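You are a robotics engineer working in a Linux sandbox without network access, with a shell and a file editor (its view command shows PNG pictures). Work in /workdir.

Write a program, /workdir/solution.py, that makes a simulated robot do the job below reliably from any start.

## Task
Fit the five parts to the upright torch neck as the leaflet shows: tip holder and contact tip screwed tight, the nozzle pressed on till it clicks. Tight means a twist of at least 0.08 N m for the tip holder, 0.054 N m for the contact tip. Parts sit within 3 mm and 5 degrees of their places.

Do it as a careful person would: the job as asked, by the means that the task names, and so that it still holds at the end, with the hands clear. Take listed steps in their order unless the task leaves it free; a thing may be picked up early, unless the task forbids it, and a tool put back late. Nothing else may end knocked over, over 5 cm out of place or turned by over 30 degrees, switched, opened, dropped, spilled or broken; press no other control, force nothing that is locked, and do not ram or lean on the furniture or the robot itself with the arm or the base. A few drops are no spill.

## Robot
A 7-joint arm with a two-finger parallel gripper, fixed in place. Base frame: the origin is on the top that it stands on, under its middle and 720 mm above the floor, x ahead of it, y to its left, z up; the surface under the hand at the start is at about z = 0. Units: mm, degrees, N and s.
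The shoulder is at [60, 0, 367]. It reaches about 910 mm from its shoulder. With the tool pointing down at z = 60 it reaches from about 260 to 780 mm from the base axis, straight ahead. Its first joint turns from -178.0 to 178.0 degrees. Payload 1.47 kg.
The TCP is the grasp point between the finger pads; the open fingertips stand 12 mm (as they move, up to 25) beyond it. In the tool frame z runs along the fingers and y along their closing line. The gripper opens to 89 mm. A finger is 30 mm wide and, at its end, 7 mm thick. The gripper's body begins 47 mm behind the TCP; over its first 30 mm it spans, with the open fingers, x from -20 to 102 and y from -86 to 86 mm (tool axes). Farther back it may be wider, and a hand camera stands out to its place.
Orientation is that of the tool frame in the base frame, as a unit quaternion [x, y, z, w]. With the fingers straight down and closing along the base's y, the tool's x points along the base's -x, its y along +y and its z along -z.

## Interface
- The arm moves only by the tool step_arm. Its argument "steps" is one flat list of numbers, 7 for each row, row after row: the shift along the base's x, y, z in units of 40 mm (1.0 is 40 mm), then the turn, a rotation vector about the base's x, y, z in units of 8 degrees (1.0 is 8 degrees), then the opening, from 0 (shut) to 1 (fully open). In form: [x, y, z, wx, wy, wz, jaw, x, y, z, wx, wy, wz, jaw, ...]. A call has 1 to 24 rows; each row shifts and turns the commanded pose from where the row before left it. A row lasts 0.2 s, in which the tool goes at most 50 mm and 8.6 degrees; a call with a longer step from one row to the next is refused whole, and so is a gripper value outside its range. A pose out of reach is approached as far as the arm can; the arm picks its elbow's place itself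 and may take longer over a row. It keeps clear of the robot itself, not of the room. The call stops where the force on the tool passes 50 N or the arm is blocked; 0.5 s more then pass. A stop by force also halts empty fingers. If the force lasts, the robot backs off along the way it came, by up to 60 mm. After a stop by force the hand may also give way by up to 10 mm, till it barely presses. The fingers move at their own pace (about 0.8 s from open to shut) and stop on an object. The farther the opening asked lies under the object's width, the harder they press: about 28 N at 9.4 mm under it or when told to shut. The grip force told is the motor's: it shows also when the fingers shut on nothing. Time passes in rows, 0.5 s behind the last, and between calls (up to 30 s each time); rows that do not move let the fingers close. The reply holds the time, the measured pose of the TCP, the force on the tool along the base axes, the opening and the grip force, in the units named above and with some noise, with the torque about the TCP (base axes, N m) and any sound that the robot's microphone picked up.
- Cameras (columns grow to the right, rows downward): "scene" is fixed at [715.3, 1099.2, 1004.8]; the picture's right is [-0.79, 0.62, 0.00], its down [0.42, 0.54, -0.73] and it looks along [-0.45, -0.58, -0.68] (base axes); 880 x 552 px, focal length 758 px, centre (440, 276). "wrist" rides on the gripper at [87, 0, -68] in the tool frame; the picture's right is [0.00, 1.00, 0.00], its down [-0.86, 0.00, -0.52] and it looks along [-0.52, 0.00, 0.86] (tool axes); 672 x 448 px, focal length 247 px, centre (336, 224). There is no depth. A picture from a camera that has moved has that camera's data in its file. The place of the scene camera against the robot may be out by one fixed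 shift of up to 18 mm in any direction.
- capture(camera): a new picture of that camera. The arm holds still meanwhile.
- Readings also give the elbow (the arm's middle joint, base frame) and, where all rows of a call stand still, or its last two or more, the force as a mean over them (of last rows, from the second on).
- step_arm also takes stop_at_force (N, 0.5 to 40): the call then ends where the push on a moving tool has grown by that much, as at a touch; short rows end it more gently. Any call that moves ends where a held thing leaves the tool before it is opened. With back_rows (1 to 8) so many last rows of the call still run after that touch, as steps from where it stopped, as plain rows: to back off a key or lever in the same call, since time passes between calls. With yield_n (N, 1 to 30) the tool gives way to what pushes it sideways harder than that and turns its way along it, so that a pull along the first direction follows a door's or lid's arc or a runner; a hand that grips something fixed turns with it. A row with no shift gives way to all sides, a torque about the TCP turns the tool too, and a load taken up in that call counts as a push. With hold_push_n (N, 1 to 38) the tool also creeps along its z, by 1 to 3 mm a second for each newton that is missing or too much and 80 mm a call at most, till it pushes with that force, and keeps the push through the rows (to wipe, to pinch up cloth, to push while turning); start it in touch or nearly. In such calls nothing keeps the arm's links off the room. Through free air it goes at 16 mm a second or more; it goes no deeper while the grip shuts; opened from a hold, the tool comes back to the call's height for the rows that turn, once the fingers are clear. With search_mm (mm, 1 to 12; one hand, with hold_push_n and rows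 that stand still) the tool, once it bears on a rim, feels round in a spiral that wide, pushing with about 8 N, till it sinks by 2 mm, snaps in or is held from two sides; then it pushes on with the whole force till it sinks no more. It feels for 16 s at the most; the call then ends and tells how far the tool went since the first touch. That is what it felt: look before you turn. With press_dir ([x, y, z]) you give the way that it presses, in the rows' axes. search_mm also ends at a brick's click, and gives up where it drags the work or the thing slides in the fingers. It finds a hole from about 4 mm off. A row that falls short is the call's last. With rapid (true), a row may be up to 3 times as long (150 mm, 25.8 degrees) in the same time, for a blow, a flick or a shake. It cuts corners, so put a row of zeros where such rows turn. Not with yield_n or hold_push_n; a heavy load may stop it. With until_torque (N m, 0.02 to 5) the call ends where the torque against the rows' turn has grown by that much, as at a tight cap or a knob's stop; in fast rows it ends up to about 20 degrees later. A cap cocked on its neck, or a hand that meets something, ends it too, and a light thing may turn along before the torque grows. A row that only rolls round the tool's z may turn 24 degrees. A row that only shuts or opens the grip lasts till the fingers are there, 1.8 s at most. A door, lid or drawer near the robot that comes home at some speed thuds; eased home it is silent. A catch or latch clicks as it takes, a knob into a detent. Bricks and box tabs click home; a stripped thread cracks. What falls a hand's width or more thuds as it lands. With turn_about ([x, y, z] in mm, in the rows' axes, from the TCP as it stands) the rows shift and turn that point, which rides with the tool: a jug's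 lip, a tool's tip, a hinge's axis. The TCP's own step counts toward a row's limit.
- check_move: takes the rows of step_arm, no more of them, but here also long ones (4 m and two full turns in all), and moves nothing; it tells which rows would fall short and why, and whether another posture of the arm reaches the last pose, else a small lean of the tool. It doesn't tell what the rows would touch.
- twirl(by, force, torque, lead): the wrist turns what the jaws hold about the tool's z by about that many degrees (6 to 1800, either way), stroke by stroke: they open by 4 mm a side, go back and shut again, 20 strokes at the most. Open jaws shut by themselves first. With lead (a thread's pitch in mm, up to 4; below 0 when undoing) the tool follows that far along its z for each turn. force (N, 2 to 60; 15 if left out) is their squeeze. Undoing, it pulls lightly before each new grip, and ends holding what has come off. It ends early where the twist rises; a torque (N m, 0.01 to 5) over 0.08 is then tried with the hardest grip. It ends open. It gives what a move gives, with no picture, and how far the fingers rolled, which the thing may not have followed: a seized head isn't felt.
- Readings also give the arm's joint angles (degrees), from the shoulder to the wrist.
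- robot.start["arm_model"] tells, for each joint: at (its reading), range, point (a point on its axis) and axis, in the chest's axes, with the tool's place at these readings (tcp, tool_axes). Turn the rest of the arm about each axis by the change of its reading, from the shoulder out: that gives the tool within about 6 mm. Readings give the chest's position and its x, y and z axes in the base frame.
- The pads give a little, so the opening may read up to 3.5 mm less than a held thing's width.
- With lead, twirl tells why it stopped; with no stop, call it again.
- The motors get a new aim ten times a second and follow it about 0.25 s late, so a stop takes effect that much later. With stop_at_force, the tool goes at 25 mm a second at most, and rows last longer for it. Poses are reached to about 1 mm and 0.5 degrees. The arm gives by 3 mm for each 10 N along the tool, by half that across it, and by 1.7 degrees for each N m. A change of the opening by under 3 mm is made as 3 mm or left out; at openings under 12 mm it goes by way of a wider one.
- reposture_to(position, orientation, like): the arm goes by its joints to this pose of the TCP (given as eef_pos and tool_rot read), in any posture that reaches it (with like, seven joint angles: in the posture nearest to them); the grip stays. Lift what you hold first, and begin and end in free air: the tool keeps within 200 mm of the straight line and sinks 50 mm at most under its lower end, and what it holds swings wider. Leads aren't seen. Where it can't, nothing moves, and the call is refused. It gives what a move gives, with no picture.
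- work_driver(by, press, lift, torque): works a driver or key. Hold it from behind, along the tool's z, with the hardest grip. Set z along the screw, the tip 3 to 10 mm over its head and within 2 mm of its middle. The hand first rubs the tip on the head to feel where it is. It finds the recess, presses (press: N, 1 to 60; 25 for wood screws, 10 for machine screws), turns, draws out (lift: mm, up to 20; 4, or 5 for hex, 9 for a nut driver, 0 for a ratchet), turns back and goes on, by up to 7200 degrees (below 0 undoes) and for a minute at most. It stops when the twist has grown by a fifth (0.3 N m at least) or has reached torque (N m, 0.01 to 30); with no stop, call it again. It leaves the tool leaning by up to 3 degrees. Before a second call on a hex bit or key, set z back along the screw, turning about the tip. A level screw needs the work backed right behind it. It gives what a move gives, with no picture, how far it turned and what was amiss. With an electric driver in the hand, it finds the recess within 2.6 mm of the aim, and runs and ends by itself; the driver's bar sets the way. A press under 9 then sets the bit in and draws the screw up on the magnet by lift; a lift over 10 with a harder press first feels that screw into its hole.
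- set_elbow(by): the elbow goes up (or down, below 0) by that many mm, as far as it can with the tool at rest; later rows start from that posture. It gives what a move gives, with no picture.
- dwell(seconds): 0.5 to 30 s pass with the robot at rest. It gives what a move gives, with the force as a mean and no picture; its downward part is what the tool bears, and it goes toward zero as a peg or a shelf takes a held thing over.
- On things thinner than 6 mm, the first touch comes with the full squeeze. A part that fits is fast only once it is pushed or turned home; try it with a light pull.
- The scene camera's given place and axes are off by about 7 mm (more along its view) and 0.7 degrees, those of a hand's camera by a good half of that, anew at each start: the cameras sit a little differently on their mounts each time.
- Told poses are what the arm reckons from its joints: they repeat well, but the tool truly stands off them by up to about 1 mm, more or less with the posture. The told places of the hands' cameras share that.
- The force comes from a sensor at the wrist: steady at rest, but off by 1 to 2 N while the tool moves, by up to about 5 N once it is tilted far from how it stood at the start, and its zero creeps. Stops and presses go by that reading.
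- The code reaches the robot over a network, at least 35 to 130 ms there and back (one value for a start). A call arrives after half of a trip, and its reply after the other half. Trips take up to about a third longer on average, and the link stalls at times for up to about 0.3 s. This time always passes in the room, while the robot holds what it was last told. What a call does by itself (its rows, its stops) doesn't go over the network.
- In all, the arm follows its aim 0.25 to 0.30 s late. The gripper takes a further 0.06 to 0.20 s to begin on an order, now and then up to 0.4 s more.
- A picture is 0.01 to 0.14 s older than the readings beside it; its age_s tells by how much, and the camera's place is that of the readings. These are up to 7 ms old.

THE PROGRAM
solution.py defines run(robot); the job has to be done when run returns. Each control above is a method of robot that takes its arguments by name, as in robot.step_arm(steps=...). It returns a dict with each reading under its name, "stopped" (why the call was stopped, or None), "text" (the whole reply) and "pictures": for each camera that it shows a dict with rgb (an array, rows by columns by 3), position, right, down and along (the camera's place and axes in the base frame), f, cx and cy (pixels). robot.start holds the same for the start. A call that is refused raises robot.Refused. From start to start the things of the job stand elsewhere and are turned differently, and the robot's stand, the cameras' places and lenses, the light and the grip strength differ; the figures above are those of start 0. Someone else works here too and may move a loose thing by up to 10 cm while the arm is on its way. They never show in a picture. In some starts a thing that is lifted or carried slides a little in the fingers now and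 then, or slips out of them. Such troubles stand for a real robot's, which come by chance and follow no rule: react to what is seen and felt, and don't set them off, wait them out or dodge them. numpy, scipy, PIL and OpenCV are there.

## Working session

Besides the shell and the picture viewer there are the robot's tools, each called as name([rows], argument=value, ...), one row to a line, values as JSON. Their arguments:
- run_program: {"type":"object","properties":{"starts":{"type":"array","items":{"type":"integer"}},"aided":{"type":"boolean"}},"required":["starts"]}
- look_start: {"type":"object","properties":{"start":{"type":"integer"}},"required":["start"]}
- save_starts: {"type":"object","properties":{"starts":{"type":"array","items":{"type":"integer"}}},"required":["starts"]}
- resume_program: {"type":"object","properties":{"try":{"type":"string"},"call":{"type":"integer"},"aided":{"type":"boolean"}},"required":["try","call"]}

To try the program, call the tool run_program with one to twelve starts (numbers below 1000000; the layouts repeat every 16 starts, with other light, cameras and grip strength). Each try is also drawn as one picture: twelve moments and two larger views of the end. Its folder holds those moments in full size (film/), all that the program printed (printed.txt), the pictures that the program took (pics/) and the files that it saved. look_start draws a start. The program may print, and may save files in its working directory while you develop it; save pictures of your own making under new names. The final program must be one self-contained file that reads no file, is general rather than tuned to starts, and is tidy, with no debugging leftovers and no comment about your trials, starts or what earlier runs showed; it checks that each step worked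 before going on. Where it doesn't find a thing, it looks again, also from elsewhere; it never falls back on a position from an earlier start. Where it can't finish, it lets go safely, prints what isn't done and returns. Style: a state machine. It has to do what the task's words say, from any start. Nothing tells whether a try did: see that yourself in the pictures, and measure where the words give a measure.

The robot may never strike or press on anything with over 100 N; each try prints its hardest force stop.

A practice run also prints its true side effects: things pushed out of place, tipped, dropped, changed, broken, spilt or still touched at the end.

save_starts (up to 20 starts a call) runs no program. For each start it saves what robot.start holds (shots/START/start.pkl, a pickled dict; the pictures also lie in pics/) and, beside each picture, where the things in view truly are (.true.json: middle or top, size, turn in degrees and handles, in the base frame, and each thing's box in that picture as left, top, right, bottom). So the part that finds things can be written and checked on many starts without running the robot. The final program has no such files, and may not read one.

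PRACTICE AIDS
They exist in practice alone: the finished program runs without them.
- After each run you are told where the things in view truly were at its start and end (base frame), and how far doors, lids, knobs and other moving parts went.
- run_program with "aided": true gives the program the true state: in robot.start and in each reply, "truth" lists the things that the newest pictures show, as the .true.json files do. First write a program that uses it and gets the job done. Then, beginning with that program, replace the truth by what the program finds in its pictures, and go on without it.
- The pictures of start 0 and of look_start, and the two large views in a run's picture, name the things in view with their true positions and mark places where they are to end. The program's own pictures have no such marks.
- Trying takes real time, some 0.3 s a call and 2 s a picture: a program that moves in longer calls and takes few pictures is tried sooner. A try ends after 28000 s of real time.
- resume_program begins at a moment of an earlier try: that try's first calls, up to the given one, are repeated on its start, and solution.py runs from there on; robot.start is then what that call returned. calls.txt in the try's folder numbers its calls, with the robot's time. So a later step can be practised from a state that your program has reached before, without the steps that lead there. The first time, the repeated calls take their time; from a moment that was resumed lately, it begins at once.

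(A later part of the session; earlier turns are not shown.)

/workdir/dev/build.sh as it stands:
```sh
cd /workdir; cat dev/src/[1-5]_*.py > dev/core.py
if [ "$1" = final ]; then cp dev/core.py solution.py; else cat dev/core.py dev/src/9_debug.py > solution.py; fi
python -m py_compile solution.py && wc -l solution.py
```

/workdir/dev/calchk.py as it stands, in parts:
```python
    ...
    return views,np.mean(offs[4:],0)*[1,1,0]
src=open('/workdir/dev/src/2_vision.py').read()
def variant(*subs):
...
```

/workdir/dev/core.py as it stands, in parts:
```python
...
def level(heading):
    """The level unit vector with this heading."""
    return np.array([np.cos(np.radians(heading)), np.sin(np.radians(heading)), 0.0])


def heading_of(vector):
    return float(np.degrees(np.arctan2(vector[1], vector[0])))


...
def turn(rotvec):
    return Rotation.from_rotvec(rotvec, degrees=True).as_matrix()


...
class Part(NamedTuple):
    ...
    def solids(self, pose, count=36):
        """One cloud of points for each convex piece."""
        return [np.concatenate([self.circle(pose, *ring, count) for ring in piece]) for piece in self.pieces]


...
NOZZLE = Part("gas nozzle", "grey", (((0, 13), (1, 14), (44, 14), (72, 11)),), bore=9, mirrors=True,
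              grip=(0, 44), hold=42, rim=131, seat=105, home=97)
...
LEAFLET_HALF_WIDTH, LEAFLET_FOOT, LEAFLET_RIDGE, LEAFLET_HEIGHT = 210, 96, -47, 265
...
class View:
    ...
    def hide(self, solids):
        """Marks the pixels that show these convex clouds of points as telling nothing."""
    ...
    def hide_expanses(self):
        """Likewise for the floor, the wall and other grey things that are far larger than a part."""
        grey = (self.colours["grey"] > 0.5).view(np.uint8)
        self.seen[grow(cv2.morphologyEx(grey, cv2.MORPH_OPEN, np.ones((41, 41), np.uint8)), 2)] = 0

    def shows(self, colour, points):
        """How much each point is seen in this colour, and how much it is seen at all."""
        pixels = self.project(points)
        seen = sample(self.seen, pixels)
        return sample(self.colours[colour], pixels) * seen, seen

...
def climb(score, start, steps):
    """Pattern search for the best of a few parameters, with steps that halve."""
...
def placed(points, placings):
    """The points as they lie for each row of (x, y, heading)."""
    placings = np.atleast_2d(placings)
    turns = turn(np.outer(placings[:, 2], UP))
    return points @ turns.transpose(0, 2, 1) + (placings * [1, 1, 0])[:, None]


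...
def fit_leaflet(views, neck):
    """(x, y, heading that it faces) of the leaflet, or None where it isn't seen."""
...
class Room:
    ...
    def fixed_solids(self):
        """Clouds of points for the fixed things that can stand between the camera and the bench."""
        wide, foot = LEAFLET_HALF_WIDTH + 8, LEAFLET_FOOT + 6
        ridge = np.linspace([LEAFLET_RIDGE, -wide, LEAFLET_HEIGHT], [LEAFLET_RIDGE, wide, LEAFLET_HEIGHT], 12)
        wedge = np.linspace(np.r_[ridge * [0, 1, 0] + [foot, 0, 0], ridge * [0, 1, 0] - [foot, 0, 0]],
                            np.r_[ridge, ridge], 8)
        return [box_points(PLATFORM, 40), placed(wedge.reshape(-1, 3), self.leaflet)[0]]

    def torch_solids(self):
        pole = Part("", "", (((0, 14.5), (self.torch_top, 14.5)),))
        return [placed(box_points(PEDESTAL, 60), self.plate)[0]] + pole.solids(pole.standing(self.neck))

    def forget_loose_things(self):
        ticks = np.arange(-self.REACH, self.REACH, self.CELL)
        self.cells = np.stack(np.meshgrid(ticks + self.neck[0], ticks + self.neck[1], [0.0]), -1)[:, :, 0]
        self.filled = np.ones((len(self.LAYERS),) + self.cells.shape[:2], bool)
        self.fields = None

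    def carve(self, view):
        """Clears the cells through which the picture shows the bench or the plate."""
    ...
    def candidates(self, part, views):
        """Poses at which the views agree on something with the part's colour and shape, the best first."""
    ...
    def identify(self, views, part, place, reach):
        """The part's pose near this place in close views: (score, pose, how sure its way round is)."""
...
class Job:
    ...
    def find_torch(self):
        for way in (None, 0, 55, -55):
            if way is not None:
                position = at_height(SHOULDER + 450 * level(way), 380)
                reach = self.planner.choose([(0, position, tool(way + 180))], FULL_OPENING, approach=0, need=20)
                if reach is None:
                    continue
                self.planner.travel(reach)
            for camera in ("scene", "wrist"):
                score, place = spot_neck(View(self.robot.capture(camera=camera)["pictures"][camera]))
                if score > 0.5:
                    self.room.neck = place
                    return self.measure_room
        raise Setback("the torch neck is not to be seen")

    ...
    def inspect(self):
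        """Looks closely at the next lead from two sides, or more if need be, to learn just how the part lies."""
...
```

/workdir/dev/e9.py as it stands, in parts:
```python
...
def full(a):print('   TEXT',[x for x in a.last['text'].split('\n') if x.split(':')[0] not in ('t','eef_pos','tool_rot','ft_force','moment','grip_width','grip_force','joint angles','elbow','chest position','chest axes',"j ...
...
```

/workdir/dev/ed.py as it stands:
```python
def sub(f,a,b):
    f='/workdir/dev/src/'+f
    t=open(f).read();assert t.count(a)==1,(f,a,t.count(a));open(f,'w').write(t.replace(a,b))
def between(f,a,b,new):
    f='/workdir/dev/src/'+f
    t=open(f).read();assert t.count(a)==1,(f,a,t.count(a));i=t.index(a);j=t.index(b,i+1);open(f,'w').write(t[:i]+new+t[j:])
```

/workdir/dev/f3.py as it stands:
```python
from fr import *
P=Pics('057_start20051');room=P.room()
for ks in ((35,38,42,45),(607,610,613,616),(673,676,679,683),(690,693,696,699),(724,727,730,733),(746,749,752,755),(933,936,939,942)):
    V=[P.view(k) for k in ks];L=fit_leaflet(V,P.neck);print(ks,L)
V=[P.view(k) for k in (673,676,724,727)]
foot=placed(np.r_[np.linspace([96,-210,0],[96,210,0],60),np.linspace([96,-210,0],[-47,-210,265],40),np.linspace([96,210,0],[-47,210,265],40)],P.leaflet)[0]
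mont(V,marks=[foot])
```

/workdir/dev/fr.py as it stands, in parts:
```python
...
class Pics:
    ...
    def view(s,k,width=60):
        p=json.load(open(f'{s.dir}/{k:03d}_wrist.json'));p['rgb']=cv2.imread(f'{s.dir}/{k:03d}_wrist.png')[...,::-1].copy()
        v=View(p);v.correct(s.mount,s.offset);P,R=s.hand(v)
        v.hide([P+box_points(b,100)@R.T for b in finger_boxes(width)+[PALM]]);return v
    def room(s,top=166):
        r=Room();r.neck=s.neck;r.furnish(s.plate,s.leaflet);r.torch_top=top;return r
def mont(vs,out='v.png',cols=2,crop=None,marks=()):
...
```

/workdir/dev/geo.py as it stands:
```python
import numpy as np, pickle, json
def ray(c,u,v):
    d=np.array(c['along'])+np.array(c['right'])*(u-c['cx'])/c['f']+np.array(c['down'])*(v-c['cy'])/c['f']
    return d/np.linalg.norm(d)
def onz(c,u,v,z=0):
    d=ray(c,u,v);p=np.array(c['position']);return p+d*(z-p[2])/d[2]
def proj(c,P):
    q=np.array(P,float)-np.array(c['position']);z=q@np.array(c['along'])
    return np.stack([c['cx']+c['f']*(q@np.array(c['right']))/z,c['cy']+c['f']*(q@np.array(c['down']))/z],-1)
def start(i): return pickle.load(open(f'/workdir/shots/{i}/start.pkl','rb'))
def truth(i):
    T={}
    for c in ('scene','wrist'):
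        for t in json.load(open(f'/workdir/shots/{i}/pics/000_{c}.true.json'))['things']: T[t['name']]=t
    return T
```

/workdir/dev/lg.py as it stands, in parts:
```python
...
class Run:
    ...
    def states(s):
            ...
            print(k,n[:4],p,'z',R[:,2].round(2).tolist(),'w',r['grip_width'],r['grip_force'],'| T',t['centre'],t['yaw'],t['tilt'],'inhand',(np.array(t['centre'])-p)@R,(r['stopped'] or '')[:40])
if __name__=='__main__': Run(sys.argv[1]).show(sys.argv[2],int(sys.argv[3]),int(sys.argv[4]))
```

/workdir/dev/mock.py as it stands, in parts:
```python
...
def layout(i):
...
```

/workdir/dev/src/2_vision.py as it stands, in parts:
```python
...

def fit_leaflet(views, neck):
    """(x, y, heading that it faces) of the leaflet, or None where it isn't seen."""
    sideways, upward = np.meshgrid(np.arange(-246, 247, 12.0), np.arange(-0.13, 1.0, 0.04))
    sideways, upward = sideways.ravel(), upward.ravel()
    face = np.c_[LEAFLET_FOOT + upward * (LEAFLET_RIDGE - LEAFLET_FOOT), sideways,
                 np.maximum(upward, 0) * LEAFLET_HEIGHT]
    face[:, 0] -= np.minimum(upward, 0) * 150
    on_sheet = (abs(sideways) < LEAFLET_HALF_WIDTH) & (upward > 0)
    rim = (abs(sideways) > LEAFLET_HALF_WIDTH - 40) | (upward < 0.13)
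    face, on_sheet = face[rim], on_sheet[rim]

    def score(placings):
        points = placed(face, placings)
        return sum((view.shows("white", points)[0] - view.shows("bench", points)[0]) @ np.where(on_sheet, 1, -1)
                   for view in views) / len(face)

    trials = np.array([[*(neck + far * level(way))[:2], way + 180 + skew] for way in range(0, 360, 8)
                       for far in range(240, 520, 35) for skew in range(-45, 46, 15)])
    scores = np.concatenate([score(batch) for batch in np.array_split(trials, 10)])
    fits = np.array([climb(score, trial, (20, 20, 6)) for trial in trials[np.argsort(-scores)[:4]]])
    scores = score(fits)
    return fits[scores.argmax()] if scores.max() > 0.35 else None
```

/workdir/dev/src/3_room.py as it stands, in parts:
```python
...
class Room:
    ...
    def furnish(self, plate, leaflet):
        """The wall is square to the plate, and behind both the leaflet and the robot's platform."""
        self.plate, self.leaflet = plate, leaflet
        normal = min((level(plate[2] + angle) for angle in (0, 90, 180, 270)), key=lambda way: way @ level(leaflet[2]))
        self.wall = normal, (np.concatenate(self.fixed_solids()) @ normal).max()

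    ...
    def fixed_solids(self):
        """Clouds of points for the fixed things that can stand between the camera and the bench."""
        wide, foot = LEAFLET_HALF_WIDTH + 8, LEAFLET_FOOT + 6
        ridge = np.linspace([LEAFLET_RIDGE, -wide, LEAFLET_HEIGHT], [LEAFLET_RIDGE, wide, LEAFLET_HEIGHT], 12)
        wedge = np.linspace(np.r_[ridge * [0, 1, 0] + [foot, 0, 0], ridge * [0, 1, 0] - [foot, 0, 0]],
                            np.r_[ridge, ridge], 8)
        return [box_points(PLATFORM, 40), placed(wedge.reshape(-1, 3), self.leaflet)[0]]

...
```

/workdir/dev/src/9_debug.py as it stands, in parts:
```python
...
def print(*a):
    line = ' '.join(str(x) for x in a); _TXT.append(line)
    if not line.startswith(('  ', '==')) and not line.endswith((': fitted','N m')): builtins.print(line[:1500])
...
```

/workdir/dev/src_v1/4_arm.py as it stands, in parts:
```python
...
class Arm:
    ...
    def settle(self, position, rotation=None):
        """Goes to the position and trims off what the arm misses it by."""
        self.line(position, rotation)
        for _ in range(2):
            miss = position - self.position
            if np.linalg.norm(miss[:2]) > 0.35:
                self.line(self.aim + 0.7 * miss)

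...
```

View /workdir/dev/v.png

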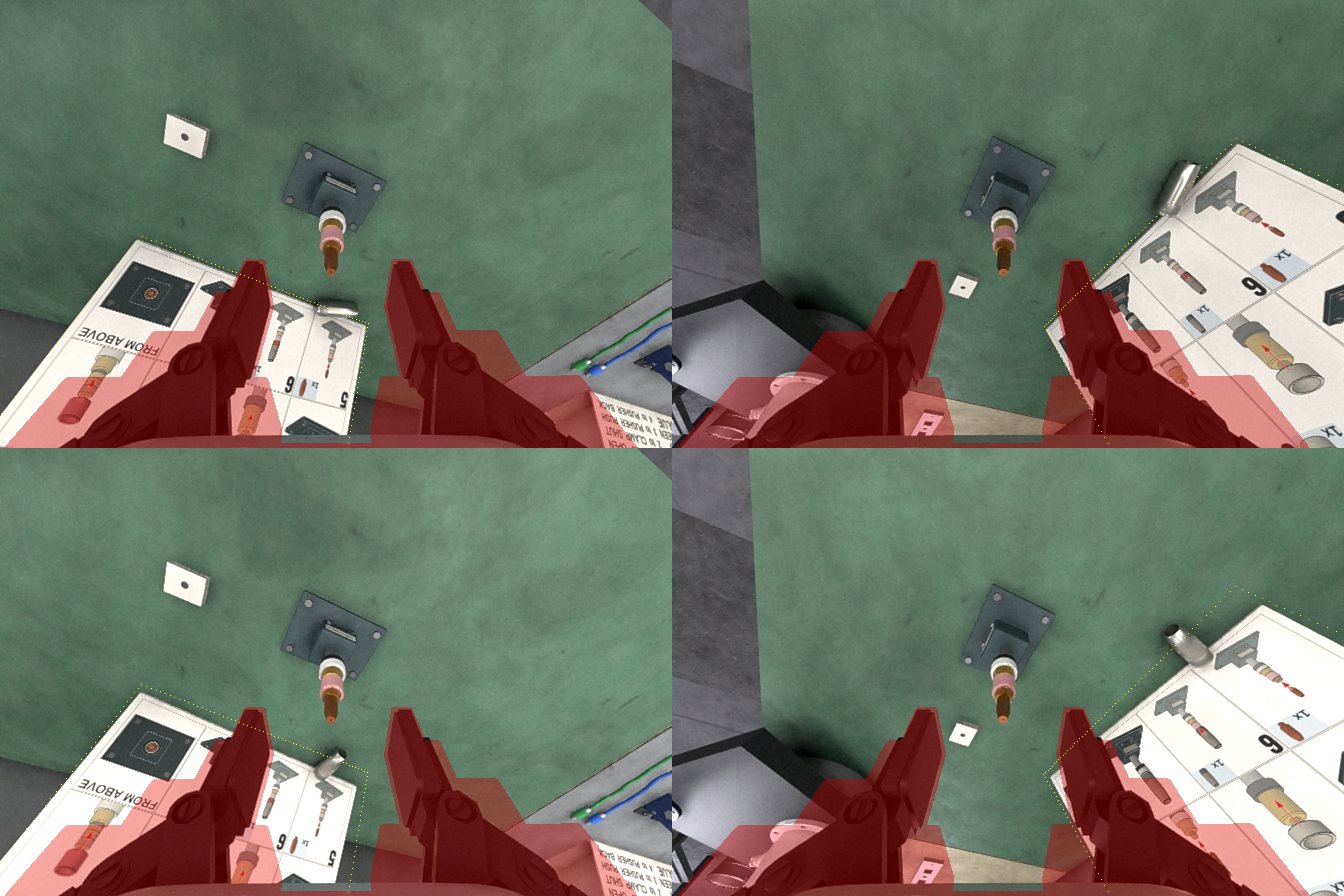

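```bash
cd /workdir/dev; cat > f4.py <<'EOF'
from fr import *
P=Pics('057_start20051');room=P.room();room.forget_loose_things()
def bv(k):
    v=P.view(k);v.hide(room.fixed_solids()+room.torch_solids());return v
for ks in ((648,),(648,651),(648,651,655),(702,),(702,706)):
    V=[bv(k) for k in ks];s,p,sure=room.identify(V,NOZZLE,np.array([705,130,14.]),25);print(ks,round(s,2),p.centre,round(heading_of(p.axis)),p.axis[2],round(sure,2))
    if ks==(648,651,655): p1=p
V=[bv(k) for k in (648,651,655,661)]
mont(V,crop=p1.centre,marks=NOZZLE.solids(p1))
EOF
python f4.py
```

```text
(648,) 0.91 [700.7 134.2  14. ] -122 0.0 3.34
(648, 651) 0.49 [695.7 136.8  14. ] -135 0.0 0.7
(648, 651, 655) 0.93 [700.9 134.   14. ] -123 0.0 2.02
(702,) 0.61 [691.6 140.7  14. ] -133 0.0 2.42
(702, 706) 0.64 [697.2 136.5  14. ] -126 0.0 1.0
```

View /workdir/dev/v.png

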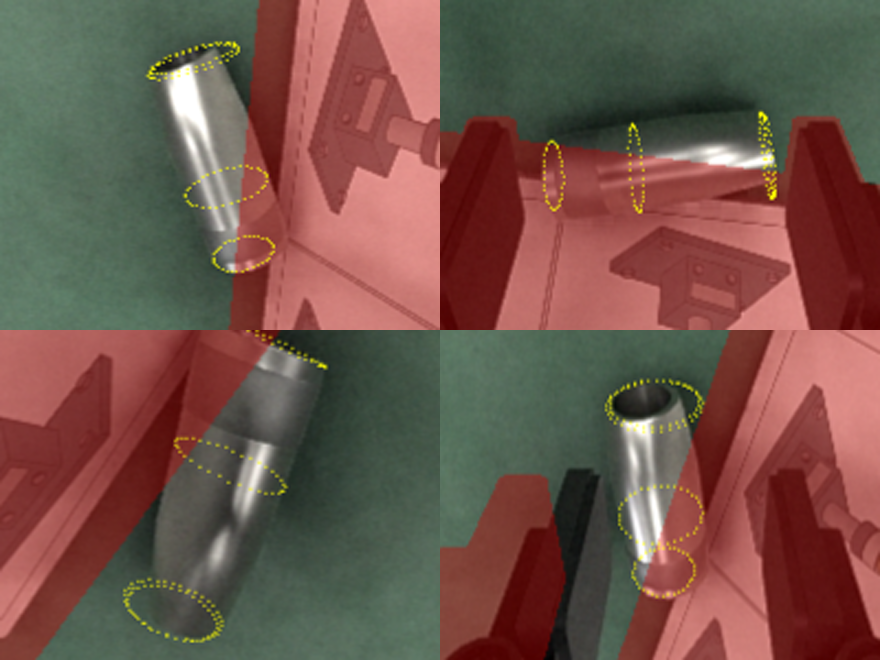

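```bash
cd /workdir/dev; cp -r src src_v3; cat > lf.py <<'EOF'
from lg import *
import time,re
from multiprocessing import Pool
from mock import layout
def sheet(sideways,upward):
    """Points of the leaflet's face; below its foot they lie on the bench."""
    slant=np.hypot(LEAFLET_HEIGHT,LEAFLET_FOOT-LEAFLET_RIDGE)
    s=np.maximum(upward,0)/slant
    return np.c_[LEAFLET_FOOT+s*(LEAFLET_RIDGE-LEAFLET_FOOT)-np.minimum(upward,0),sideways,s*LEAFLET_HEIGHT]
def rim(m,W=210):
    a,u=np.arange(-180,181,12.),np.arange(20,220,12.)
    return sheet(np.r_[a,np.full(len(u),W+m),np.full(len(u),-W-m)],np.r_[np.full(len(a),-m),u,u])
def sharpen(views,L,W=210):
    ms=(1,2.5,5,10)
    ins,out=np.concatenate([rim(-m,W) for m in ms]),np.concatenate([rim(m,W) for m in ms])
    def score(P):
        t=0
        for v in views:
            a,sa=v.shows('white',placed(ins,P));b,sb=v.shows('white',placed(out,P))
            t=t+(a*sb-b*sa).mean(1)
        return t
    r=climb(score,L,(4,4,1.2));return r,score(r[None])[0]
def one(name):
    r=Run(name);i=int(name.split('start')[1])%16;T=layout(i)[3].get('leaflet');out=[]
    for st in [s for s in r.states() if s[0] in('measure_room','search') and len(s[2])>=4][:4]:
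        V=[r.view(k) for k in st[2][:4]];t=time.process_time();L=fit_leaflet(V,r.neck);t1=time.process_time()-t
        if L is None: out.append('None');continue
        S,sc=sharpen(V,L);t=time.process_time()-t
        if T:
            c=np.r_[T['centre'][:2],0];h=T['yaw']+90
            e=lambda L:np.r_[((L*[1,1,0]-c)@turn([0,0,L[2]]))[:2],(L[2]-h+90)%180-90].round(1).tolist()
        else:
            if not out: c,h=S*[1,1,0],S[2]
            e=lambda L:np.r_[((L*[1,1,0]-c)@turn([0,0,L[2]]))[:2],(L[2]-h+90)%180-90].round(1).tolist()
        out.append(f'{e(L)}>{e(S)} {sc:.2f}'.replace(', ',','))
    return f'{i}{"T" if T else ""} '+' | '.join(out)+f' {t1:.1f} {t:.1f}s'
if __name__=='__main__':
    cv2.setNumThreads(1)
    names=[os.path.basename(d) for d in sorted(glob.glob('/workdir/runs/04[67]_*'))][:16]
    with Pool(os.cpu_count()) as p:
        for l in p.imap(one,names):print(l)
EOF
python lf.py
```

```text
8T [5.3,-3.5,-1.0]>[0.7,-1.0,0.0] 2.25 | [4.2,-8.5,-0.2]>[-0.4,-1.3,0.1] 1.78 | [4.9,-8.9,-0.2]>[-0.0,-1.1,0.1] 1.78 | [4.1,-8.5,0.5]>[-0.3,-0.8,0.2] 1.79 0.7 0.8s
9 [3.8,-4.1,0.0]>[0.0,0.0,0.0] 2.38 | [3.8,-4.1,0.0]>[-1.1,-0.1,0.1] 1.82 | [3.8,-4.1,0.0]>[-0.9,0.4,0.1] 1.88 | [2.3,-0.9,0.0]>[-0.8,0.8,0.0] 1.90 0.8 0.8s
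10 [6.0,0.0,0.0]>[0.0,0.0,0.0] 2.44 | [6.0,0.0,-0.2]>[-0.9,1.0,-0.1] 1.85 | [6.0,0.0,-0.2]>[-0.4,0.5,-0.1] 1.84 | [6.0,0.0,-0.2]>[-0.4,0.5,-0.1] 1.84 0.7 0.7s
11T [6.9,-4.4,-0.5]>[1.0,-3.1,-0.0] 1.89 | [5.3,-6.5,0.2]>[-0.0,-3.6,0.1] 1.70 | [6.0,-3.6,-0.2]>[-0.1,-3.4,0.0] 1.70 | [4.4,-5.7,0.5]>[-0.1,-3.4,0.1] 1.71 0.7 0.7s
12T [5.7,7.6,0.5]>[-0.3,2.9,0.4] 1.92 | [5.0,4.2,0.5]>[-1.1,4.7,0.3] 1.48 | [4.7,7.7,0.5]>[-1.1,4.7,0.3] 1.48 | [6.7,1.9,0.2]>[-1.0,4.4,0.2] 1.47 0.7 0.7s
13 [6.5,0.2,0.3]>[0.0,0.0,0.0] 1.92 | [6.6,2.7,0.3]>[-0.6,-1.5,0.0] 1.43 | [6.5,0.2,0.3]>[-0.6,-2.0,0.0] 1.44 | [6.5,0.2,0.3]>[-0.6,-1.5,0.0] 1.44 0.8 0.8s
14T [7.3,-0.3,0.0]>[1.3,1.5,0.1] 2.43 | [6.3,-0.6,0.5]>[0.3,1.2,0.2] 1.76 | [6.4,-0.5,-0.2]>[0.3,0.5,0.2] 1.78 | [6.4,-0.5,-0.2]>[0.7,0.9,0.2] 1.79 0.7 0.8s
15 [3.9,-6.3,-1.0]>[0.0,0.0,0.0] 1.98 | [3.3,-8.7,-1.0]>[-0.5,0.1,0.0] 1.61 | [3.3,-8.7,-1.0]>[-0.3,0.6,-0.1] 1.62 | [5.3,-1.6,-0.3]>[-0.7,1.2,0.0] 1.62 0.7 0.8s
0 [4.5,9.4,0.3]>[0.0,0.0,0.0] 1.83 | [6.7,10.4,-0.2]>[-0.2,0.6,-0.0] 1.47 | [6.9,9.7,0.3]>[-0.2,0.9,0.0] 1.46 | [6.9,9.7,0.3]>[-0.7,0.3,0.0] 1.46 0.7 0.7s
1T [3.2,6.3,-0.2]>[-1.7,-2.9,-0.1] 1.89 | [4.3,7.7,0.2]>[-1.4,-2.2,0.1] 1.99 | [5.0,-2.5,-0.2]>[-2.0,-3.2,-0.1] 1.51 | [4.3,7.7,0.2]>[-2.1,-2.2,0.1] 1.87 0.7 0.7s
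2T [6.1,2.5,-0.2]>[1.0,0.8,0.0] 2.13 | [5.6,2.0,0.0]>[-0.0,0.4,0.0] 1.61 | [5.6,2.0,0.0]>[-0.5,0.9,-0.1] 1.64 | [5.6,2.0,0.0]>[0.0,0.9,-0.1] 1.63 0.7 0.7s
3T [4.8,-3.2,0.2]>[-0.6,-1.8,0.1] 2.50 | [4.9,0.9,0.5]>[-1.6,-2.7,0.2] 1.87 | [4.5,8.0,0.5]>[-1.2,-3.0,0.2] 1.84 | [4.9,0.9,0.5]>[-1.6,-2.7,0.2] 1.84 0.7 0.7s
4T [5.6,10.1,0.5]>[-0.3,0.8,0.0] 2.24 | [5.3,11.3,0.2]>[-0.9,2.3,0.2] 1.79 | [5.3,11.3,0.2]>[-1.0,2.3,0.1] 1.79 | [5.3,11.3,0.2]>[-1.0,2.3,0.1] 1.78 0.8 0.8s
5 [4.7,-2.2,0.0]>[0.0,0.0,0.0] 2.15 | [5.3,-1.2,-0.2]>[-0.8,-1.4,0.1] 1.85 | [5.3,-1.2,-0.2]>[-0.8,-1.4,0.2] 1.84 | [5.3,-1.2,-0.2]>[-0.8,-1.4,0.2] 1.85 0.7 0.8s
6 [4.7,2.0,0.6]>[0.0,0.0,0.0] 2.54 | [4.7,2.0,-0.1]>[-1.2,0.9,-0.1] 1.83 | [6.2,4.0,-0.1]>[-1.9,0.8,-0.1] 1.36 | [3.9,9.0,0.6]>[-1.6,1.2,-0.1] 1.83 0.7 0.7s
7 [3.8,-3.1,0.0]>[0.0,0.0,0.0] 2.53 | [3.4,-1.4,-0.8]>[-0.9,0.2,-0.0] 2.30 | [2.7,-3.3,-1.0]>[-0.6,0.1,0.0] 2.32 | [3.4,-1.4,-0.8]>[-0.9,0.2,-0.0] 2.32 0.7 0.7s
```

```bash
cd /workdir/dev; cat > e_tmp.py <<'EOF'
from ed import *
t=open('/workdir/dev/src/2_vision.py').read()
i=t.index('def fit_leaflet')
t=t[:i]+'''def leaflet_face(sideways, upward):
    """Points so far up the leaflet's face from its foot; those below 0 lie on the bench before it."""
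    share = np.maximum(upward, 0) / np.hypot(LEAFLET_HEIGHT, LEAFLET_FOOT - LEAFLET_RIDGE)
    return np.c_[LEAFLET_FOOT + share * (LEAFLET_RIDGE - LEAFLET_FOOT) - np.minimum(upward, 0), sideways,
                 share * LEAFLET_HEIGHT]


def fit_leaflet(views, neck):
    """(x, y, heading that it faces) of the leaflet, or None where it isn't seen."""
    sideways, upward = np.mgrid[-246:247:12, -18:300:12].reshape(2, -1)
    rim = (abs(sideways) > LEAFLET_HALF_WIDTH - 40) | (upward < 40)
    face, on_sheet = leaflet_face(sideways, upward)[rim], ((abs(sideways) < LEAFLET_HALF_WIDTH) & (upward > 0))[rim]

    def score(placings):
        points = placed(face, placings)
        return sum((view.shows("white", points)[0] - view.shows("bench", points)[0]) @ np.where(on_sheet, 1, -1)
                   for view in views) / len(face)

    trials = np.array([[*(neck + far * level(way))[:2], way + 180 + skew] for way in range(0, 360, 8)
                       for far in range(240, 520, 35) for skew in range(-45, 46, 15)])
    scores = np.concatenate([score(batch) for batch in np.array_split(trials, 10)])
    fits = np.array([climb(score, trial, (20, 20, 6)) for trial in trials[np.argsort(-scores)[:4]]])
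    scores = score(fits)
    return sharpen_leaflet(views, fits[scores.argmax()]) if scores.max() > 0.35 else None


def sharpen_leaflet(views, placing):
    """Fits the leaflet's foot and sides to the edges of the white in the pictures."""
    def outline(margin):
        foot, side = np.arange(-180, 181, 12), np.arange(20, 220, 12)
        wide = np.full(len(side), LEAFLET_HALF_WIDTH + margin)
        return leaflet_face(np.r_[foot, wide, -wide], np.r_[np.full(len(foot), -margin), side, side])

    inside, outside = (np.concatenate([outline(sign * margin) for margin in (1, 2.5, 5, 10)]) for sign in (-1, 1))

    def contrast(view, placings):
        within, seen_within = view.shows("white", placed(inside, placings))
        beside, seen_beside = view.shows("white", placed(outside, placings))
        return (within * seen_beside - beside * seen_within).mean(1)

    return climb(lambda placings: sum(contrast(view, placings) for view in views), placing, (4, 4, 1.2))


'''
open('/workdir/dev/src/2_vision.py','w').write(t)
sub('3_room.py',"wide, foot = LEAFLET_HALF_WIDTH + 8, LEAFLET_FOOT + 6","wide, foot = LEAFLET_HALF_WIDTH + 6, LEAFLET_FOOT + 2")
sub('5_job.py',"""        room.forget_loose_things()
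        for view in views:
            view.hide(room.fixed""","""        leaflet = fit_leaflet(views, room.neck)
        if leaflet is not None and np.linalg.norm((leaflet - room.leaflet)[:2]) < 120:
            room.furnish(room.plate, leaflet)
        room.forget_loose_things()
        for view in views:
            view.hide(room.fixed""")
EOF
python e_tmp.py; sh build.sh; cat > lf2.py <<'EOF'
from lg import *
import time,re
from multiprocessing import Pool
def one(name):
    try: r=Run(name)
    except Exception as e: return name+' x'
    out=[];ref=None
    for st in [s for s in r.states() if s[0] in('measure_room','search') and len(s[2])>=4]:
        V=[r.view(k) for k in (st[2][:4] if st[0]!='search' else st[2])];L=fit_leaflet(V,r.neck)
        if L is None: out.append('None');continue
        if ref is None:
            ref=L;d=((L-r.leaflet)*[1,1,0])@turn([0,0,L[2]]);first=f'{d[0]:.0f},{d[1]:.0f}'
        e=np.r_[(((L-ref)*[1,1,0])@turn([0,0,L[2]]))[:2],(L[2]-ref[2]+180)%360-180]
        out.append(e)
    E=np.array([o for o in out if not isinstance(o,str)])
    return f'{name} n{len(out)} none{len(out)-len(E)} first {first} max {abs(E).max(0)}'
if __name__=='__main__':
    cv2.setNumThreads(1)
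    names=[os.path.basename(d) for d in sorted(glob.glob('/workdir/runs/04[04679]_*'))]
    with Pool(os.cpu_count()) as p:
        for l in p.imap(one,names):print(l)
EOF
python lf2.py; python f3.py
```

```text
1956 solution.py
040_start24 n14 none0 first -4,7 max [1.1 1.3 0.1]
040_start25 n11 none0 first -5,-10 max [  0.8 101.9   0.2]
040_start26 n6 none0 first -6,-1 max [0.5 0.6 0.1]
040_start27 n6 none0 first -6,1 max [1.4 1.5 0.1]
040_start28 n13 none0 first -5,-5 max [0.8 1.9 0.1]
040_start29 n6 none0 first -7,-9 max [0.9 3.5 0.2]
040_start30 n6 none0 first -6,3 max [0.2 1.3 0.1]
040_start31 n24 none0 first -3,7 max [1.6 4.8 0.3]
044_start32 n7 none0 first -6,-8 max [1.  0.4 0.2]
044_start33 n7 none0 first -6,-0 max [1.2 1.7 0.1]
044_start34 n6 none0 first -7,-1 max [0.  0.5 0.1]
044_start35 n17 none0 first -5,2 max [1.1 2.  0.1]
044_start36 n7 none0 first -6,-6 max [1.1 0.6 0.2]
044_start37 n7 none0 first -5,2 max [0.8 0.6 0.1]
044_start38 n7 none0 first -5,-3 max [1.4 1.6 0.2]
044_start39 n9 none0 first -3,2 max [0.2 0.6 0.2]
046_start40 n7 none0 first -4,3 max [1.4 0.4 0.1]
046_start41 n8 none0 first -4,5 max [  1.2 102.3   0.3]
046_start42 n11 none0 first -6,-0 max [1.  0.8 0.1]
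046_start43 n6 none0 first -5,4 max [1.1 0.2 0.1]
046_start44 n14 none0 first -6,5 max [1.1 3.1 0.2]
046_start45 n7 none0 first -6,-1 max [1.1 2.  0.1]
046_start46 n8 none0 first -6,2 max [1.1 1.4 0.2]
046_start47 n8 none0 first -4,6 max [0.9 1.2 0.1]
046_start48 n8 none0 first -4,-9 max [ 1.1 14.6  0.1]
046_start49 n19 none0 first -6,-10 max [2.1 4.2 0.2]
046_start50 n6 none0 first -5,-2 max [1.5 0.5 0.2]
046_start51 n6 none0 first -5,1 max [1.  1.1 0.1]
047_start52 n6 none0 first -6,-9 max [0.8 1.7 0.1]
047_start53 n13 none0 first -5,3 max [0.7 2.8 0.3]
047_start54 n10 none0 first -5,-2 max [2.2 1.9 0.2]
047_start55 n9 none0 first -4,3 max [1.  0.6 0.1]
047_start56 n6 none0 first -6,2 max [0.6 0.4 0.2]
047_start57 n11 none0 first -5,-81 max [ 0.8 83.3  0.1]
047_start58 n9 none0 first -5,-1 max [1.4 1.8 0.2]
047_start59 n7 none0 first -6,1 max [1.2 0.9 0.2]
047_start60 n7 none0 first -7,-2 max [1.3 3.7 0.2]
047_start61 n9 none0 first -6,-2 max [1.4 2.5 0.1]
047_start62 n13 none0 first -6,0 max [1.4 1.4 0.3]
047_start63 n8 none0 first -4,10 max [0.5 0.5 0.2]
049_start6085 n11 none0 first -6,3 max [1.2 2.  0.1]
049_start9137 n7 none0 first -6,-2 max [1.1 2.1 0.1]
(35, 38, 42, 45) [680.9 -41.3 490.9]
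(607, 610, 613, 616) [679.9 -42.3 490.9]
(673, 676, 679, 683) [681.9 -40.8 490.9]
(690, 693, 696, 699) [678.9 -43.3 490.9]
(724, 727, 730, 733) [696.3 -60.5 486.1]
(746, 749, 752, 755) [692.8 -62.8 486. ]
(933, 936, 939, 942) [697.2 -60.2 486.1]
```

```bash
cd /workdir/dev; cat > lf3.py <<'EOF'
from lg import *
from fr import mont
import core,inspect
src=inspect.getsource(core.fit_leaflet).replace("    return sharpen_leaflet(views, fits[scores.argmax()]) if scores.max() > 0.35 else None","    return fits,scores,score")
g=dict(core.__dict__);exec(src,g)
for name in ('047_start57','046_start41','040_start25','046_start48'):
    r=Run(name);print(name,r.leaflet)
    for n,st in enumerate([s for s in r.states() if s[0] in('measure_room','search') and len(s[2])>=4]):
        V=[r.view(k) for k in (st[2][:4] if st[0]!='search' else st[2])];fits,scores,score=g['fit_leaflet'](V,r.neck);L=sharpen_leaflet(V,fits[scores.argmax()])
        if np.linalg.norm((L-r.leaflet)[:2])>14:
            print(n,len(V),L,fits.round().tolist(),scores.round(2).tolist(),score(r.leaflet[None]).round(2).tolist())
            if name=='047_start57': 
                o=np.r_[np.linspace([96,-210,0],[96,210,0],60),np.linspace([96,-210,0],[-47,-210,265],40),np.linspace([96,210,0],[-47,210,265],40)]
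                mont(V,marks=[placed(o,L)[0]])
EOF
python lf3.py
```

```text
047_start57 [ 50.5 371.4 380.8]
0 4 [ 74.6 293.5 380.8] [[29.0, 345.0, 391.0], [20.0, 437.0, 380.0], [75.0, 296.0, 380.0], [80.0, 283.0, 380.0]] [1.08, 1.17, 1.24, 1.22] [1.81]
1 4 [ 77.7 283.9 380.9] [[18.0, 450.0, 380.0], [77.0, 285.0, 381.0], [85.0, 266.0, 380.0], [27.0, 343.0, 392.0]] [1.06, 1.14, 1.09, 0.79] [1.33]
2 4 [ 80.7 275.4 380.8] [[20.0, 440.0, 380.0], [80.0, 283.0, 380.0], [77.0, 293.0, 381.0], [27.0, 343.0, 393.0]] [1.09, 1.14, 1.12, 0.79] [1.33]
4 4 [ 80.6 275.5 380.8] [[18.0, 450.0, 380.0], [80.0, 283.0, 380.0], [80.0, 281.0, 380.0], [27.0, 343.0, 393.0]] [1.06, 1.13, 1.14, 0.79] [1.34]
5 4 [ 77.7 283.9 380.9] [[18.0, 450.0, 380.0], [77.0, 285.0, 381.0], [80.0, 283.0, 380.0], [27.0, 345.0, 393.0]] [1.06, 1.14, 1.14, 0.79] [1.34]
6 4 [ 80.7 275.4 380.9] [[18.0, 450.0, 380.0], [80.0, 283.0, 380.0], [75.0, 293.0, 380.0], [27.0, 343.0, 392.0]] [1.07, 1.14, 1.12, 0.79] [1.32]
7 4 [ 80.7 275.4 380.9] [[18.0, 450.0, 380.0], [80.0, 283.0, 380.0], [77.0, 283.0, 380.0], [27.0, 340.0, 393.0]] [1.06, 1.14, 1.14, 0.79] [1.32]
8 4 [ 78.2 281.9 380.9] [[18.0, 450.0, 380.0], [77.0, 285.0, 381.0], [80.0, 281.0, 380.0], [27.0, 343.0, 393.0]] [1.05, 1.12, 1.12, 0.79] [1.3]
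9 4 [ 80.7 275.4 380.9] [[20.0, 440.0, 380.0], [77.0, 293.0, 381.0], [80.0, 283.0, 380.0], [27.0, 343.0, 393.0]] [1.08, 1.12, 1.13, 0.8] [1.34]
10 4 [ 80.7 275.4 380.9] [[18.0, 450.0, 381.0], [80.0, 283.0, 380.0], [80.0, 283.0, 380.0], [27.0, 343.0, 393.0]] [1.06, 1.13, 1.13, 0.8] [1.34]
046_start41 [ 50.5 369.5 380.8]
1 4 [ 22.1 430.2 381. ] [[25.0, 428.0, 380.0], [95.0, 236.0, 379.0], [80.0, 286.0, 382.0], [27.0, 346.0, 394.0]] [1.1, 0.9, 1.1, 0.79] [1.45]
2 4 [ 80.7 277.1 381. ] [[25.0, 428.0, 380.0], [77.0, 294.0, 381.0], [80.0, 284.0, 380.0], [27.0, 343.0, 393.0]] [1.09, 1.11, 1.11, 0.8] [1.45]
3 4 [ 80.7 276.6 381.1] [[25.0, 428.0, 380.0], [80.0, 286.0, 381.0], [80.0, 286.0, 382.0], [27.0, 343.0, 393.0]] [1.09, 1.11, 1.11, 0.8] [1.44]
5 4 [ 80.7 276.6 381.1] [[20.0, 440.0, 380.0], [77.0, 294.0, 381.0], [80.0, 284.0, 381.0], [24.0, 343.0, 395.0]] [1.08, 1.11, 1.12, 0.8] [1.42]
6 4 [ 80.7 276.6 380.9] [[25.0, 428.0, 380.0], [95.0, 236.0, 379.0], [27.0, 346.0, 394.0], [80.0, 284.0, 381.0]] [1.07, 0.88, 0.8, 1.1] [1.45]
7 4 [ 81.1 276.7 381.1] [[80.0, 286.0, 381.0], [18.0, 448.0, 382.0], [24.0, 343.0, 395.0], [80.0, 284.0, 381.0]] [1.1, 1.04, 0.8, 1.09] [1.42]
040_start25 [ 44.7 381.7 381.5]
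1 4 [ 80.  275.8 381.4] [[74.0, 291.0, 380.0], [19.0, 437.0, 380.0], [79.0, 281.0, 381.0], [20.0, 437.0, 381.0]] [1.15, 1.09, 1.16, 1.08] [1.3]
2 4 [ 80.  275.8 381.4] [[19.0, 437.0, 380.0], [74.0, 291.0, 380.0], [79.0, 283.0, 381.0], [20.0, 437.0, 381.0]] [1.08, 1.14, 1.16, 1.08] [1.26]
3 4 [ 80.  275.8 381.4] [[74.0, 291.0, 380.0], [19.0, 437.0, 380.0], [79.0, 281.0, 381.0], [17.0, 447.0, 382.0]] [1.14, 1.09, 1.16, 1.06] [1.27]
4 4 [ 79.9 275.9 381.2] [[19.0, 437.0, 380.0], [79.0, 283.0, 380.0], [76.0, 283.0, 380.0], [17.0, 447.0, 382.0]] [1.08, 1.16, 1.16, 1.05] [1.26]
5 4 [ 76.5 284.8 381.4] [[19.0, 437.0, 380.0], [74.0, 291.0, 380.0], [76.0, 283.0, 381.0], [15.0, 449.0, 381.0]] [1.09, 1.15, 1.16, 1.05] [1.29]
6 4 [ 80.  275.3 381.2] [[74.0, 291.0, 380.0], [19.0, 437.0, 380.0], [79.0, 278.0, 381.0], [20.0, 437.0, 381.0]] [1.15, 1.08, 1.16, 1.08] [1.26]
7 4 [ 80.  275.8 381.3] [[17.0, 447.0, 381.0], [74.0, 293.0, 380.0], [79.0, 281.0, 380.0], [20.0, 439.0, 381.0]] [1.04, 1.14, 1.15, 1.06] [1.26]
8 4 [ 77.5 281.8 381.3] [[74.0, 293.0, 380.0], [19.0, 437.0, 381.0], [76.0, 283.0, 380.0], [17.0, 447.0, 382.0]] [1.14, 1.07, 1.16, 1.04] [1.28]
9 4 [ 80.  275.8 381.4] [[76.0, 293.0, 381.0], [22.0, 427.0, 380.0], [79.0, 283.0, 381.0], [17.0, 447.0, 382.0]] [1.13, 1.06, 1.15, 1.05] [1.26]
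10 4 [ 79.5 276.3 381.4] [[76.0, 293.0, 381.0], [24.0, 425.0, 380.0], [79.0, 283.0, 381.0], [17.0, 447.0, 382.0]] [1.14, 1.07, 1.15, 1.04] [1.26]
046_start48 [-214.3  383.4  350.5]
```

View /workdir/dev/v.png

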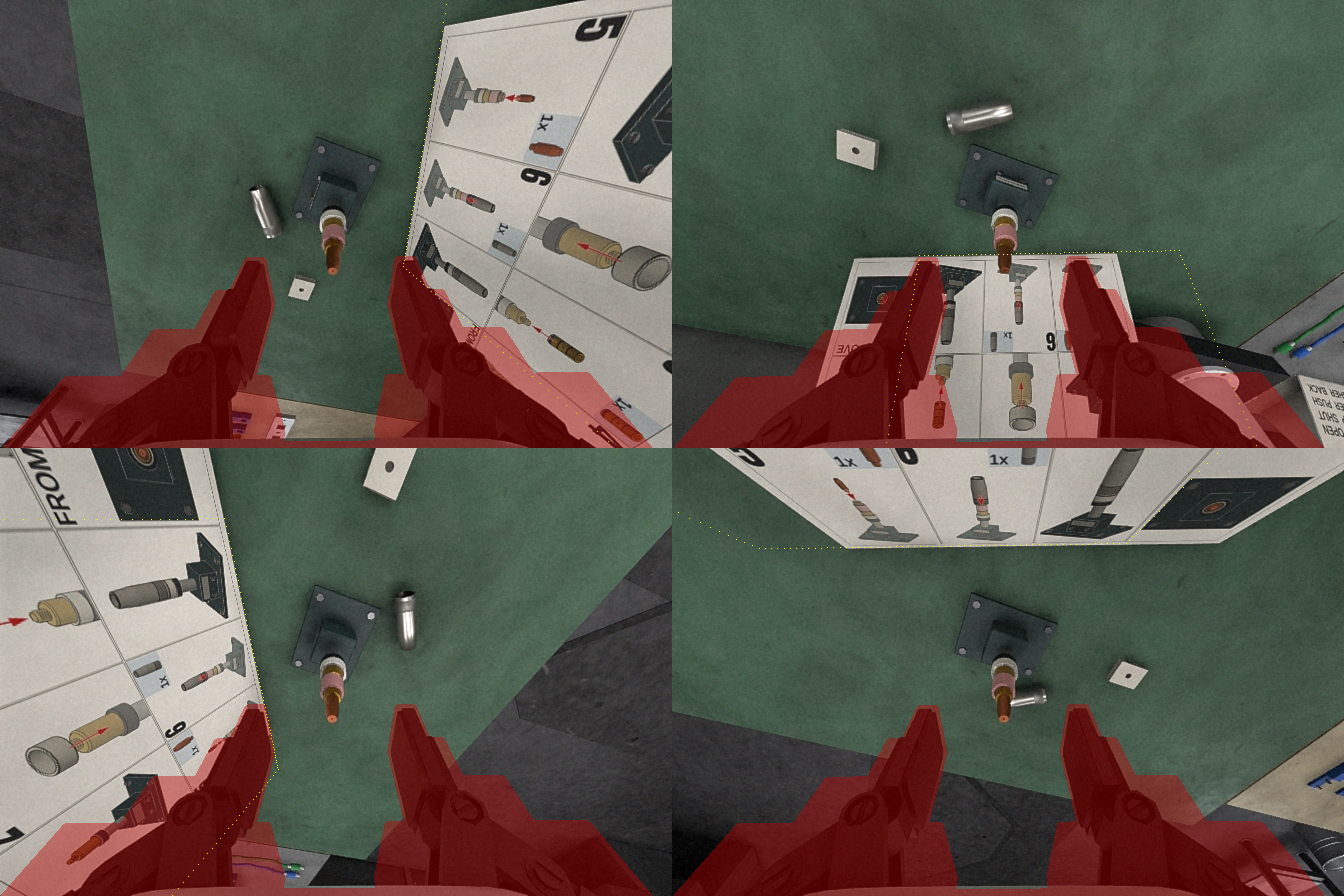

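```bash
cd /workdir/dev; cat > e_tmp.py <<'EOF'
from ed import *
sub('2_vision.py',"""    trials = np.array([[*(neck + far * level(way))[:2], way + 180 + skew] for way in range(0, 360, 8)
                       for far in range(240, 520, 35) for skew in range(-45, 46, 15)])
    scores = np.concatenate([score(batch) for batch in np.array_split(trials, 10)])
    fits = np.array([climb(score, trial, (20, 20, 6)) for trial in trials[np.argsort(-scores)[:4]]])
""","""    def settle(trial):
        placing = climb(score, trial, (20, 20, 6))
        slides = placing + np.outer(range(-160, 161, 10), level(placing[2] + 90))
        return climb(score, slides[score(slides).argmax()], (10, 10, 3))

    trials = np.array([[*(neck + far * level(way))[:2], way + 180 + skew] for way in range(0, 360, 8)
                       for far in range(170, 520, 35) for skew in range(-45, 46, 15)])
    scores = np.concatenate([score(batch) for batch in np.array_split(trials, 10)])
    fits = np.array([settle(trial) for trial in trials[np.argsort(-scores)[:4]]])
""")
EOF
python e_tmp.py; sh build.sh; python lf2.py | awk '{printf "%s  ", $0} NR%2==0{print ""}' | sed 's/_start/:/g; s/  */ /g'
```

```text
1961 solution.py
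040:24 n14 none0 first -4,7 max [1.1 1.3 0.2] 040:25 n11 none0 first -5,-11 max [0.6 0.7 0.1] 
040:26 n6 none0 first -6,-1 max [0.7 1.3 0.1] 040:27 n6 none0 first -6,1 max [1.1 1.6 0.1] 
040:28 n13 none0 first -5,-6 max [1.3 4.5 0.1] 040:29 n6 none0 first -7,-9 max [1.1 3.5 0.2] 
040:30 n6 none0 first -6,3 max [0.4 0.9 0.1] 040:31 n24 none0 first -3,6 max [1.6 1.2 0.3] 
044:32 n7 none0 first -6,-8 max [1.1 4.8 0.3] 044:33 n7 none0 first -6,-0 max [1.1 1.6 0.1] 
044:34 n6 none0 first -6,-1 max [0.5 0.8 0.1] 044:35 n17 none0 first -5,1 max [1.1 1.8 0.2] 
044:36 n7 none0 first -5,-7 max [1.3 1.2 0.1] 044:37 n7 none0 first -5,2 max [1.1 0.7 0.1] 
044:38 n7 none0 first -5,-3 max [1.3 1.4 0.1] 044:39 n9 none0 first -3,2 max [0.4 0.8 0.2] 
046:40 n7 none0 first -4,3 max [1. 0.5 0.2] 046:41 n8 none0 first -4,4 max [1.2 0.6 0.2] 
046:42 n11 none0 first -6,0 max [1. 0.6 0.1] 046:43 n6 none0 first -6,3 max [0.9 0.5 0.2] 
046:44 n14 none0 first -6,5 max [1.1 4.4 0.2] 046:45 n7 none0 first -6,-0 max [1.3 1.9 0.2] 
046:46 n8 none0 first -6,2 max [0.9 1.2 0.1] 046:47 n8 none0 first -4,7 max [0.9 1. 0.1] 
046:48 n8 none0 first -4,-9 max [ 0.9 15.1 0.1] 046:49 n19 none0 first -6,-10 max [2.3 1.9 0.2] 
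046:50 n6 none0 first -5,-2 max [1.5 0.5 0.3] 046:51 n6 none0 first -5,1 max [1. 1.1 0.1] 
047:52 n6 none0 first -6,-8 max [0.9 0.6 0.1] 047:53 n13 none0 first -5,3 max [0.8 2.4 0.2] 
047:54 n10 none0 first -5,-2 max [1.8 1.3 0.2] 047:55 n9 none0 first -4,3 max [0.7 0.4 0.1] 
047:56 n6 none0 first -6,2 max [0.8 0.6 0.2] 047:57 n11 none0 first -5,2 max [0.7 1.2 0.1] 
047:58 n9 none0 first -5,-1 max [1.4 1.9 0.2] 047:59 n7 none0 first -6,1 max [1.2 0.9 0.2] 
047:60 n7 none0 first -7,-2 max [1.1 3.6 0.3] 047:61 n9 none0 first -6,-2 max [1.2 2.5 0.1] 
047:62 n13 none0 first -6,0 max [1.2 1.3 0.3] 047:63 n8 none0 first -4,10 max [0.7 0.7 0.3] 
049:6085 n11 none0 first -6,3 max [1. 2. 0.2] 049:9137 n7 none0 first -7,-2 max [0.9 2. 0. ] 
```

```bash
cd /workdir/dev; rm /tmp/057_start20051.cal; cat > f5.py <<'EOF'
from fr import *
P=Pics('057_start20051');room=P.room();room.forget_loose_things();print(P.leaflet)
def bv(k):
    v=P.view(k);v.hide(room.fixed_solids()+room.torch_solids());return v
for ks in ((648,),(651,),(655,),(648,651),(648,651,655),(702,),(706,),(702,706)):
    V=[bv(k) for k in ks];s,p,sure=room.identify(V,NOZZLE,np.array([705,130,14.]),25);print(ks,round(s,2),p.centre,round(heading_of(p.axis)),p.axis[2],round(sure,2))
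    if ks==(648,651,655): p1=p
V=[bv(k) for k in (648,651,655,661)]
mont(V,crop=p1.centre,marks=NOZZLE.solids(p1))
for ks in ((607,610,613,616),(629,632,635,638),(673,676,679,683),(690,693,696,699),(724,727,730,733),(746,749,752,755),(778,781,784,787)):
    V=[P.view(k) for k in ks];room.furnish(room.plate,fit_leaflet(V,room.neck));room.forget_loose_things()
    for v in V: v.hide(room.fixed_solids()+room.torch_solids());v.hide_expanses();room.carve(v)
    print(ks,[(round(s,2),p.centre.round().tolist(),round(heading_of(p.axis))) for s,p in room.candidates(NOZZLE,V)[:4]])
EOF
python f5.py
```

```text
[680.1 -41.2 490.9]
(648,) 1.0 [701.4 134.4  14. ] 62 0.0 3.49
(651,) 0.62 [693.5 142.   14. ] -136 0.0 0.33
(655,) 0.94 [700.9 134.   14. ] 61 0.0 3.32
(648, 651) 0.68 [700.2 134.5  14. ] -120 0.0 0.28
(648, 651, 655) 0.94 [701.3 134.5  14. ] 61 0.0 1.94
(702,) 0.84 [695.9 137.1  14. ] 55 0.0 0.05
(706,) 0.99 [700.1 135.2  14. ] 64 0.0 4.96
(702, 706) 0.93 [699.9 135.2  14. ] 64 0.0 3.59
(607, 610, 613, 616) [(0.44, [367.0, 67.0, 14.0], 15), (0.35, [713.0, 161.0, 14.0], 60), (0.23, [284.0, -220.0, 36.0], 0), (0.22, [188.0, -142.0, 36.0], 0)]
(629, 632, 635, 638) [(0.61, [670.0, 130.0, 36.0], 0), (0.61, [710.0, 151.0, 14.0], 60), (0.57, [184.0, 73.0, 36.0], 0), (0.41, [361.0, 78.0, 14.0], 45)]
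(673, 676, 679, 683) [(0.65, [233.0, -191.0, 36.0], 0), (0.43, [367.0, 67.0, 14.0], 15), (0.39, [711.0, 159.0, 14.0], 60), (0.22, [320.0, -262.0, 36.0], 0)]
(690, 693, 696, 699) [(0.62, [666.0, 134.0, 36.0], 0), (0.62, [708.0, 150.0, 14.0], 60), (0.51, [160.0, 118.0, 36.0], 0), (0.51, [176.0, 98.0, 36.0], 0)]
(724, 727, 730, 733) [(0.83, [709.0, 122.0, 14.0], 120), (0.44, [367.0, 67.0, 14.0], 15), (0.22, [372.0, -308.0, 36.0], 0), (0.22, [288.0, -223.0, 36.0], 0)]
(746, 749, 752, 755) [(0.82, [711.0, 123.0, 14.0], 120), (0.42, [358.0, 77.0, 14.0], 45), (0.29, [159.0, 119.0, 36.0], 0), (0.25, [184.0, 6.0, 36.0], 0)]
(778, 781, 784, 787) [(0.78, [706.0, 129.0, 14.0], 120), (0.46, [366.0, 67.0, 14.0], 15), (0.28, [266.0, -243.0, 36.0], 0), (0.26, [169.0, -91.0, 36.0], 0)]
```

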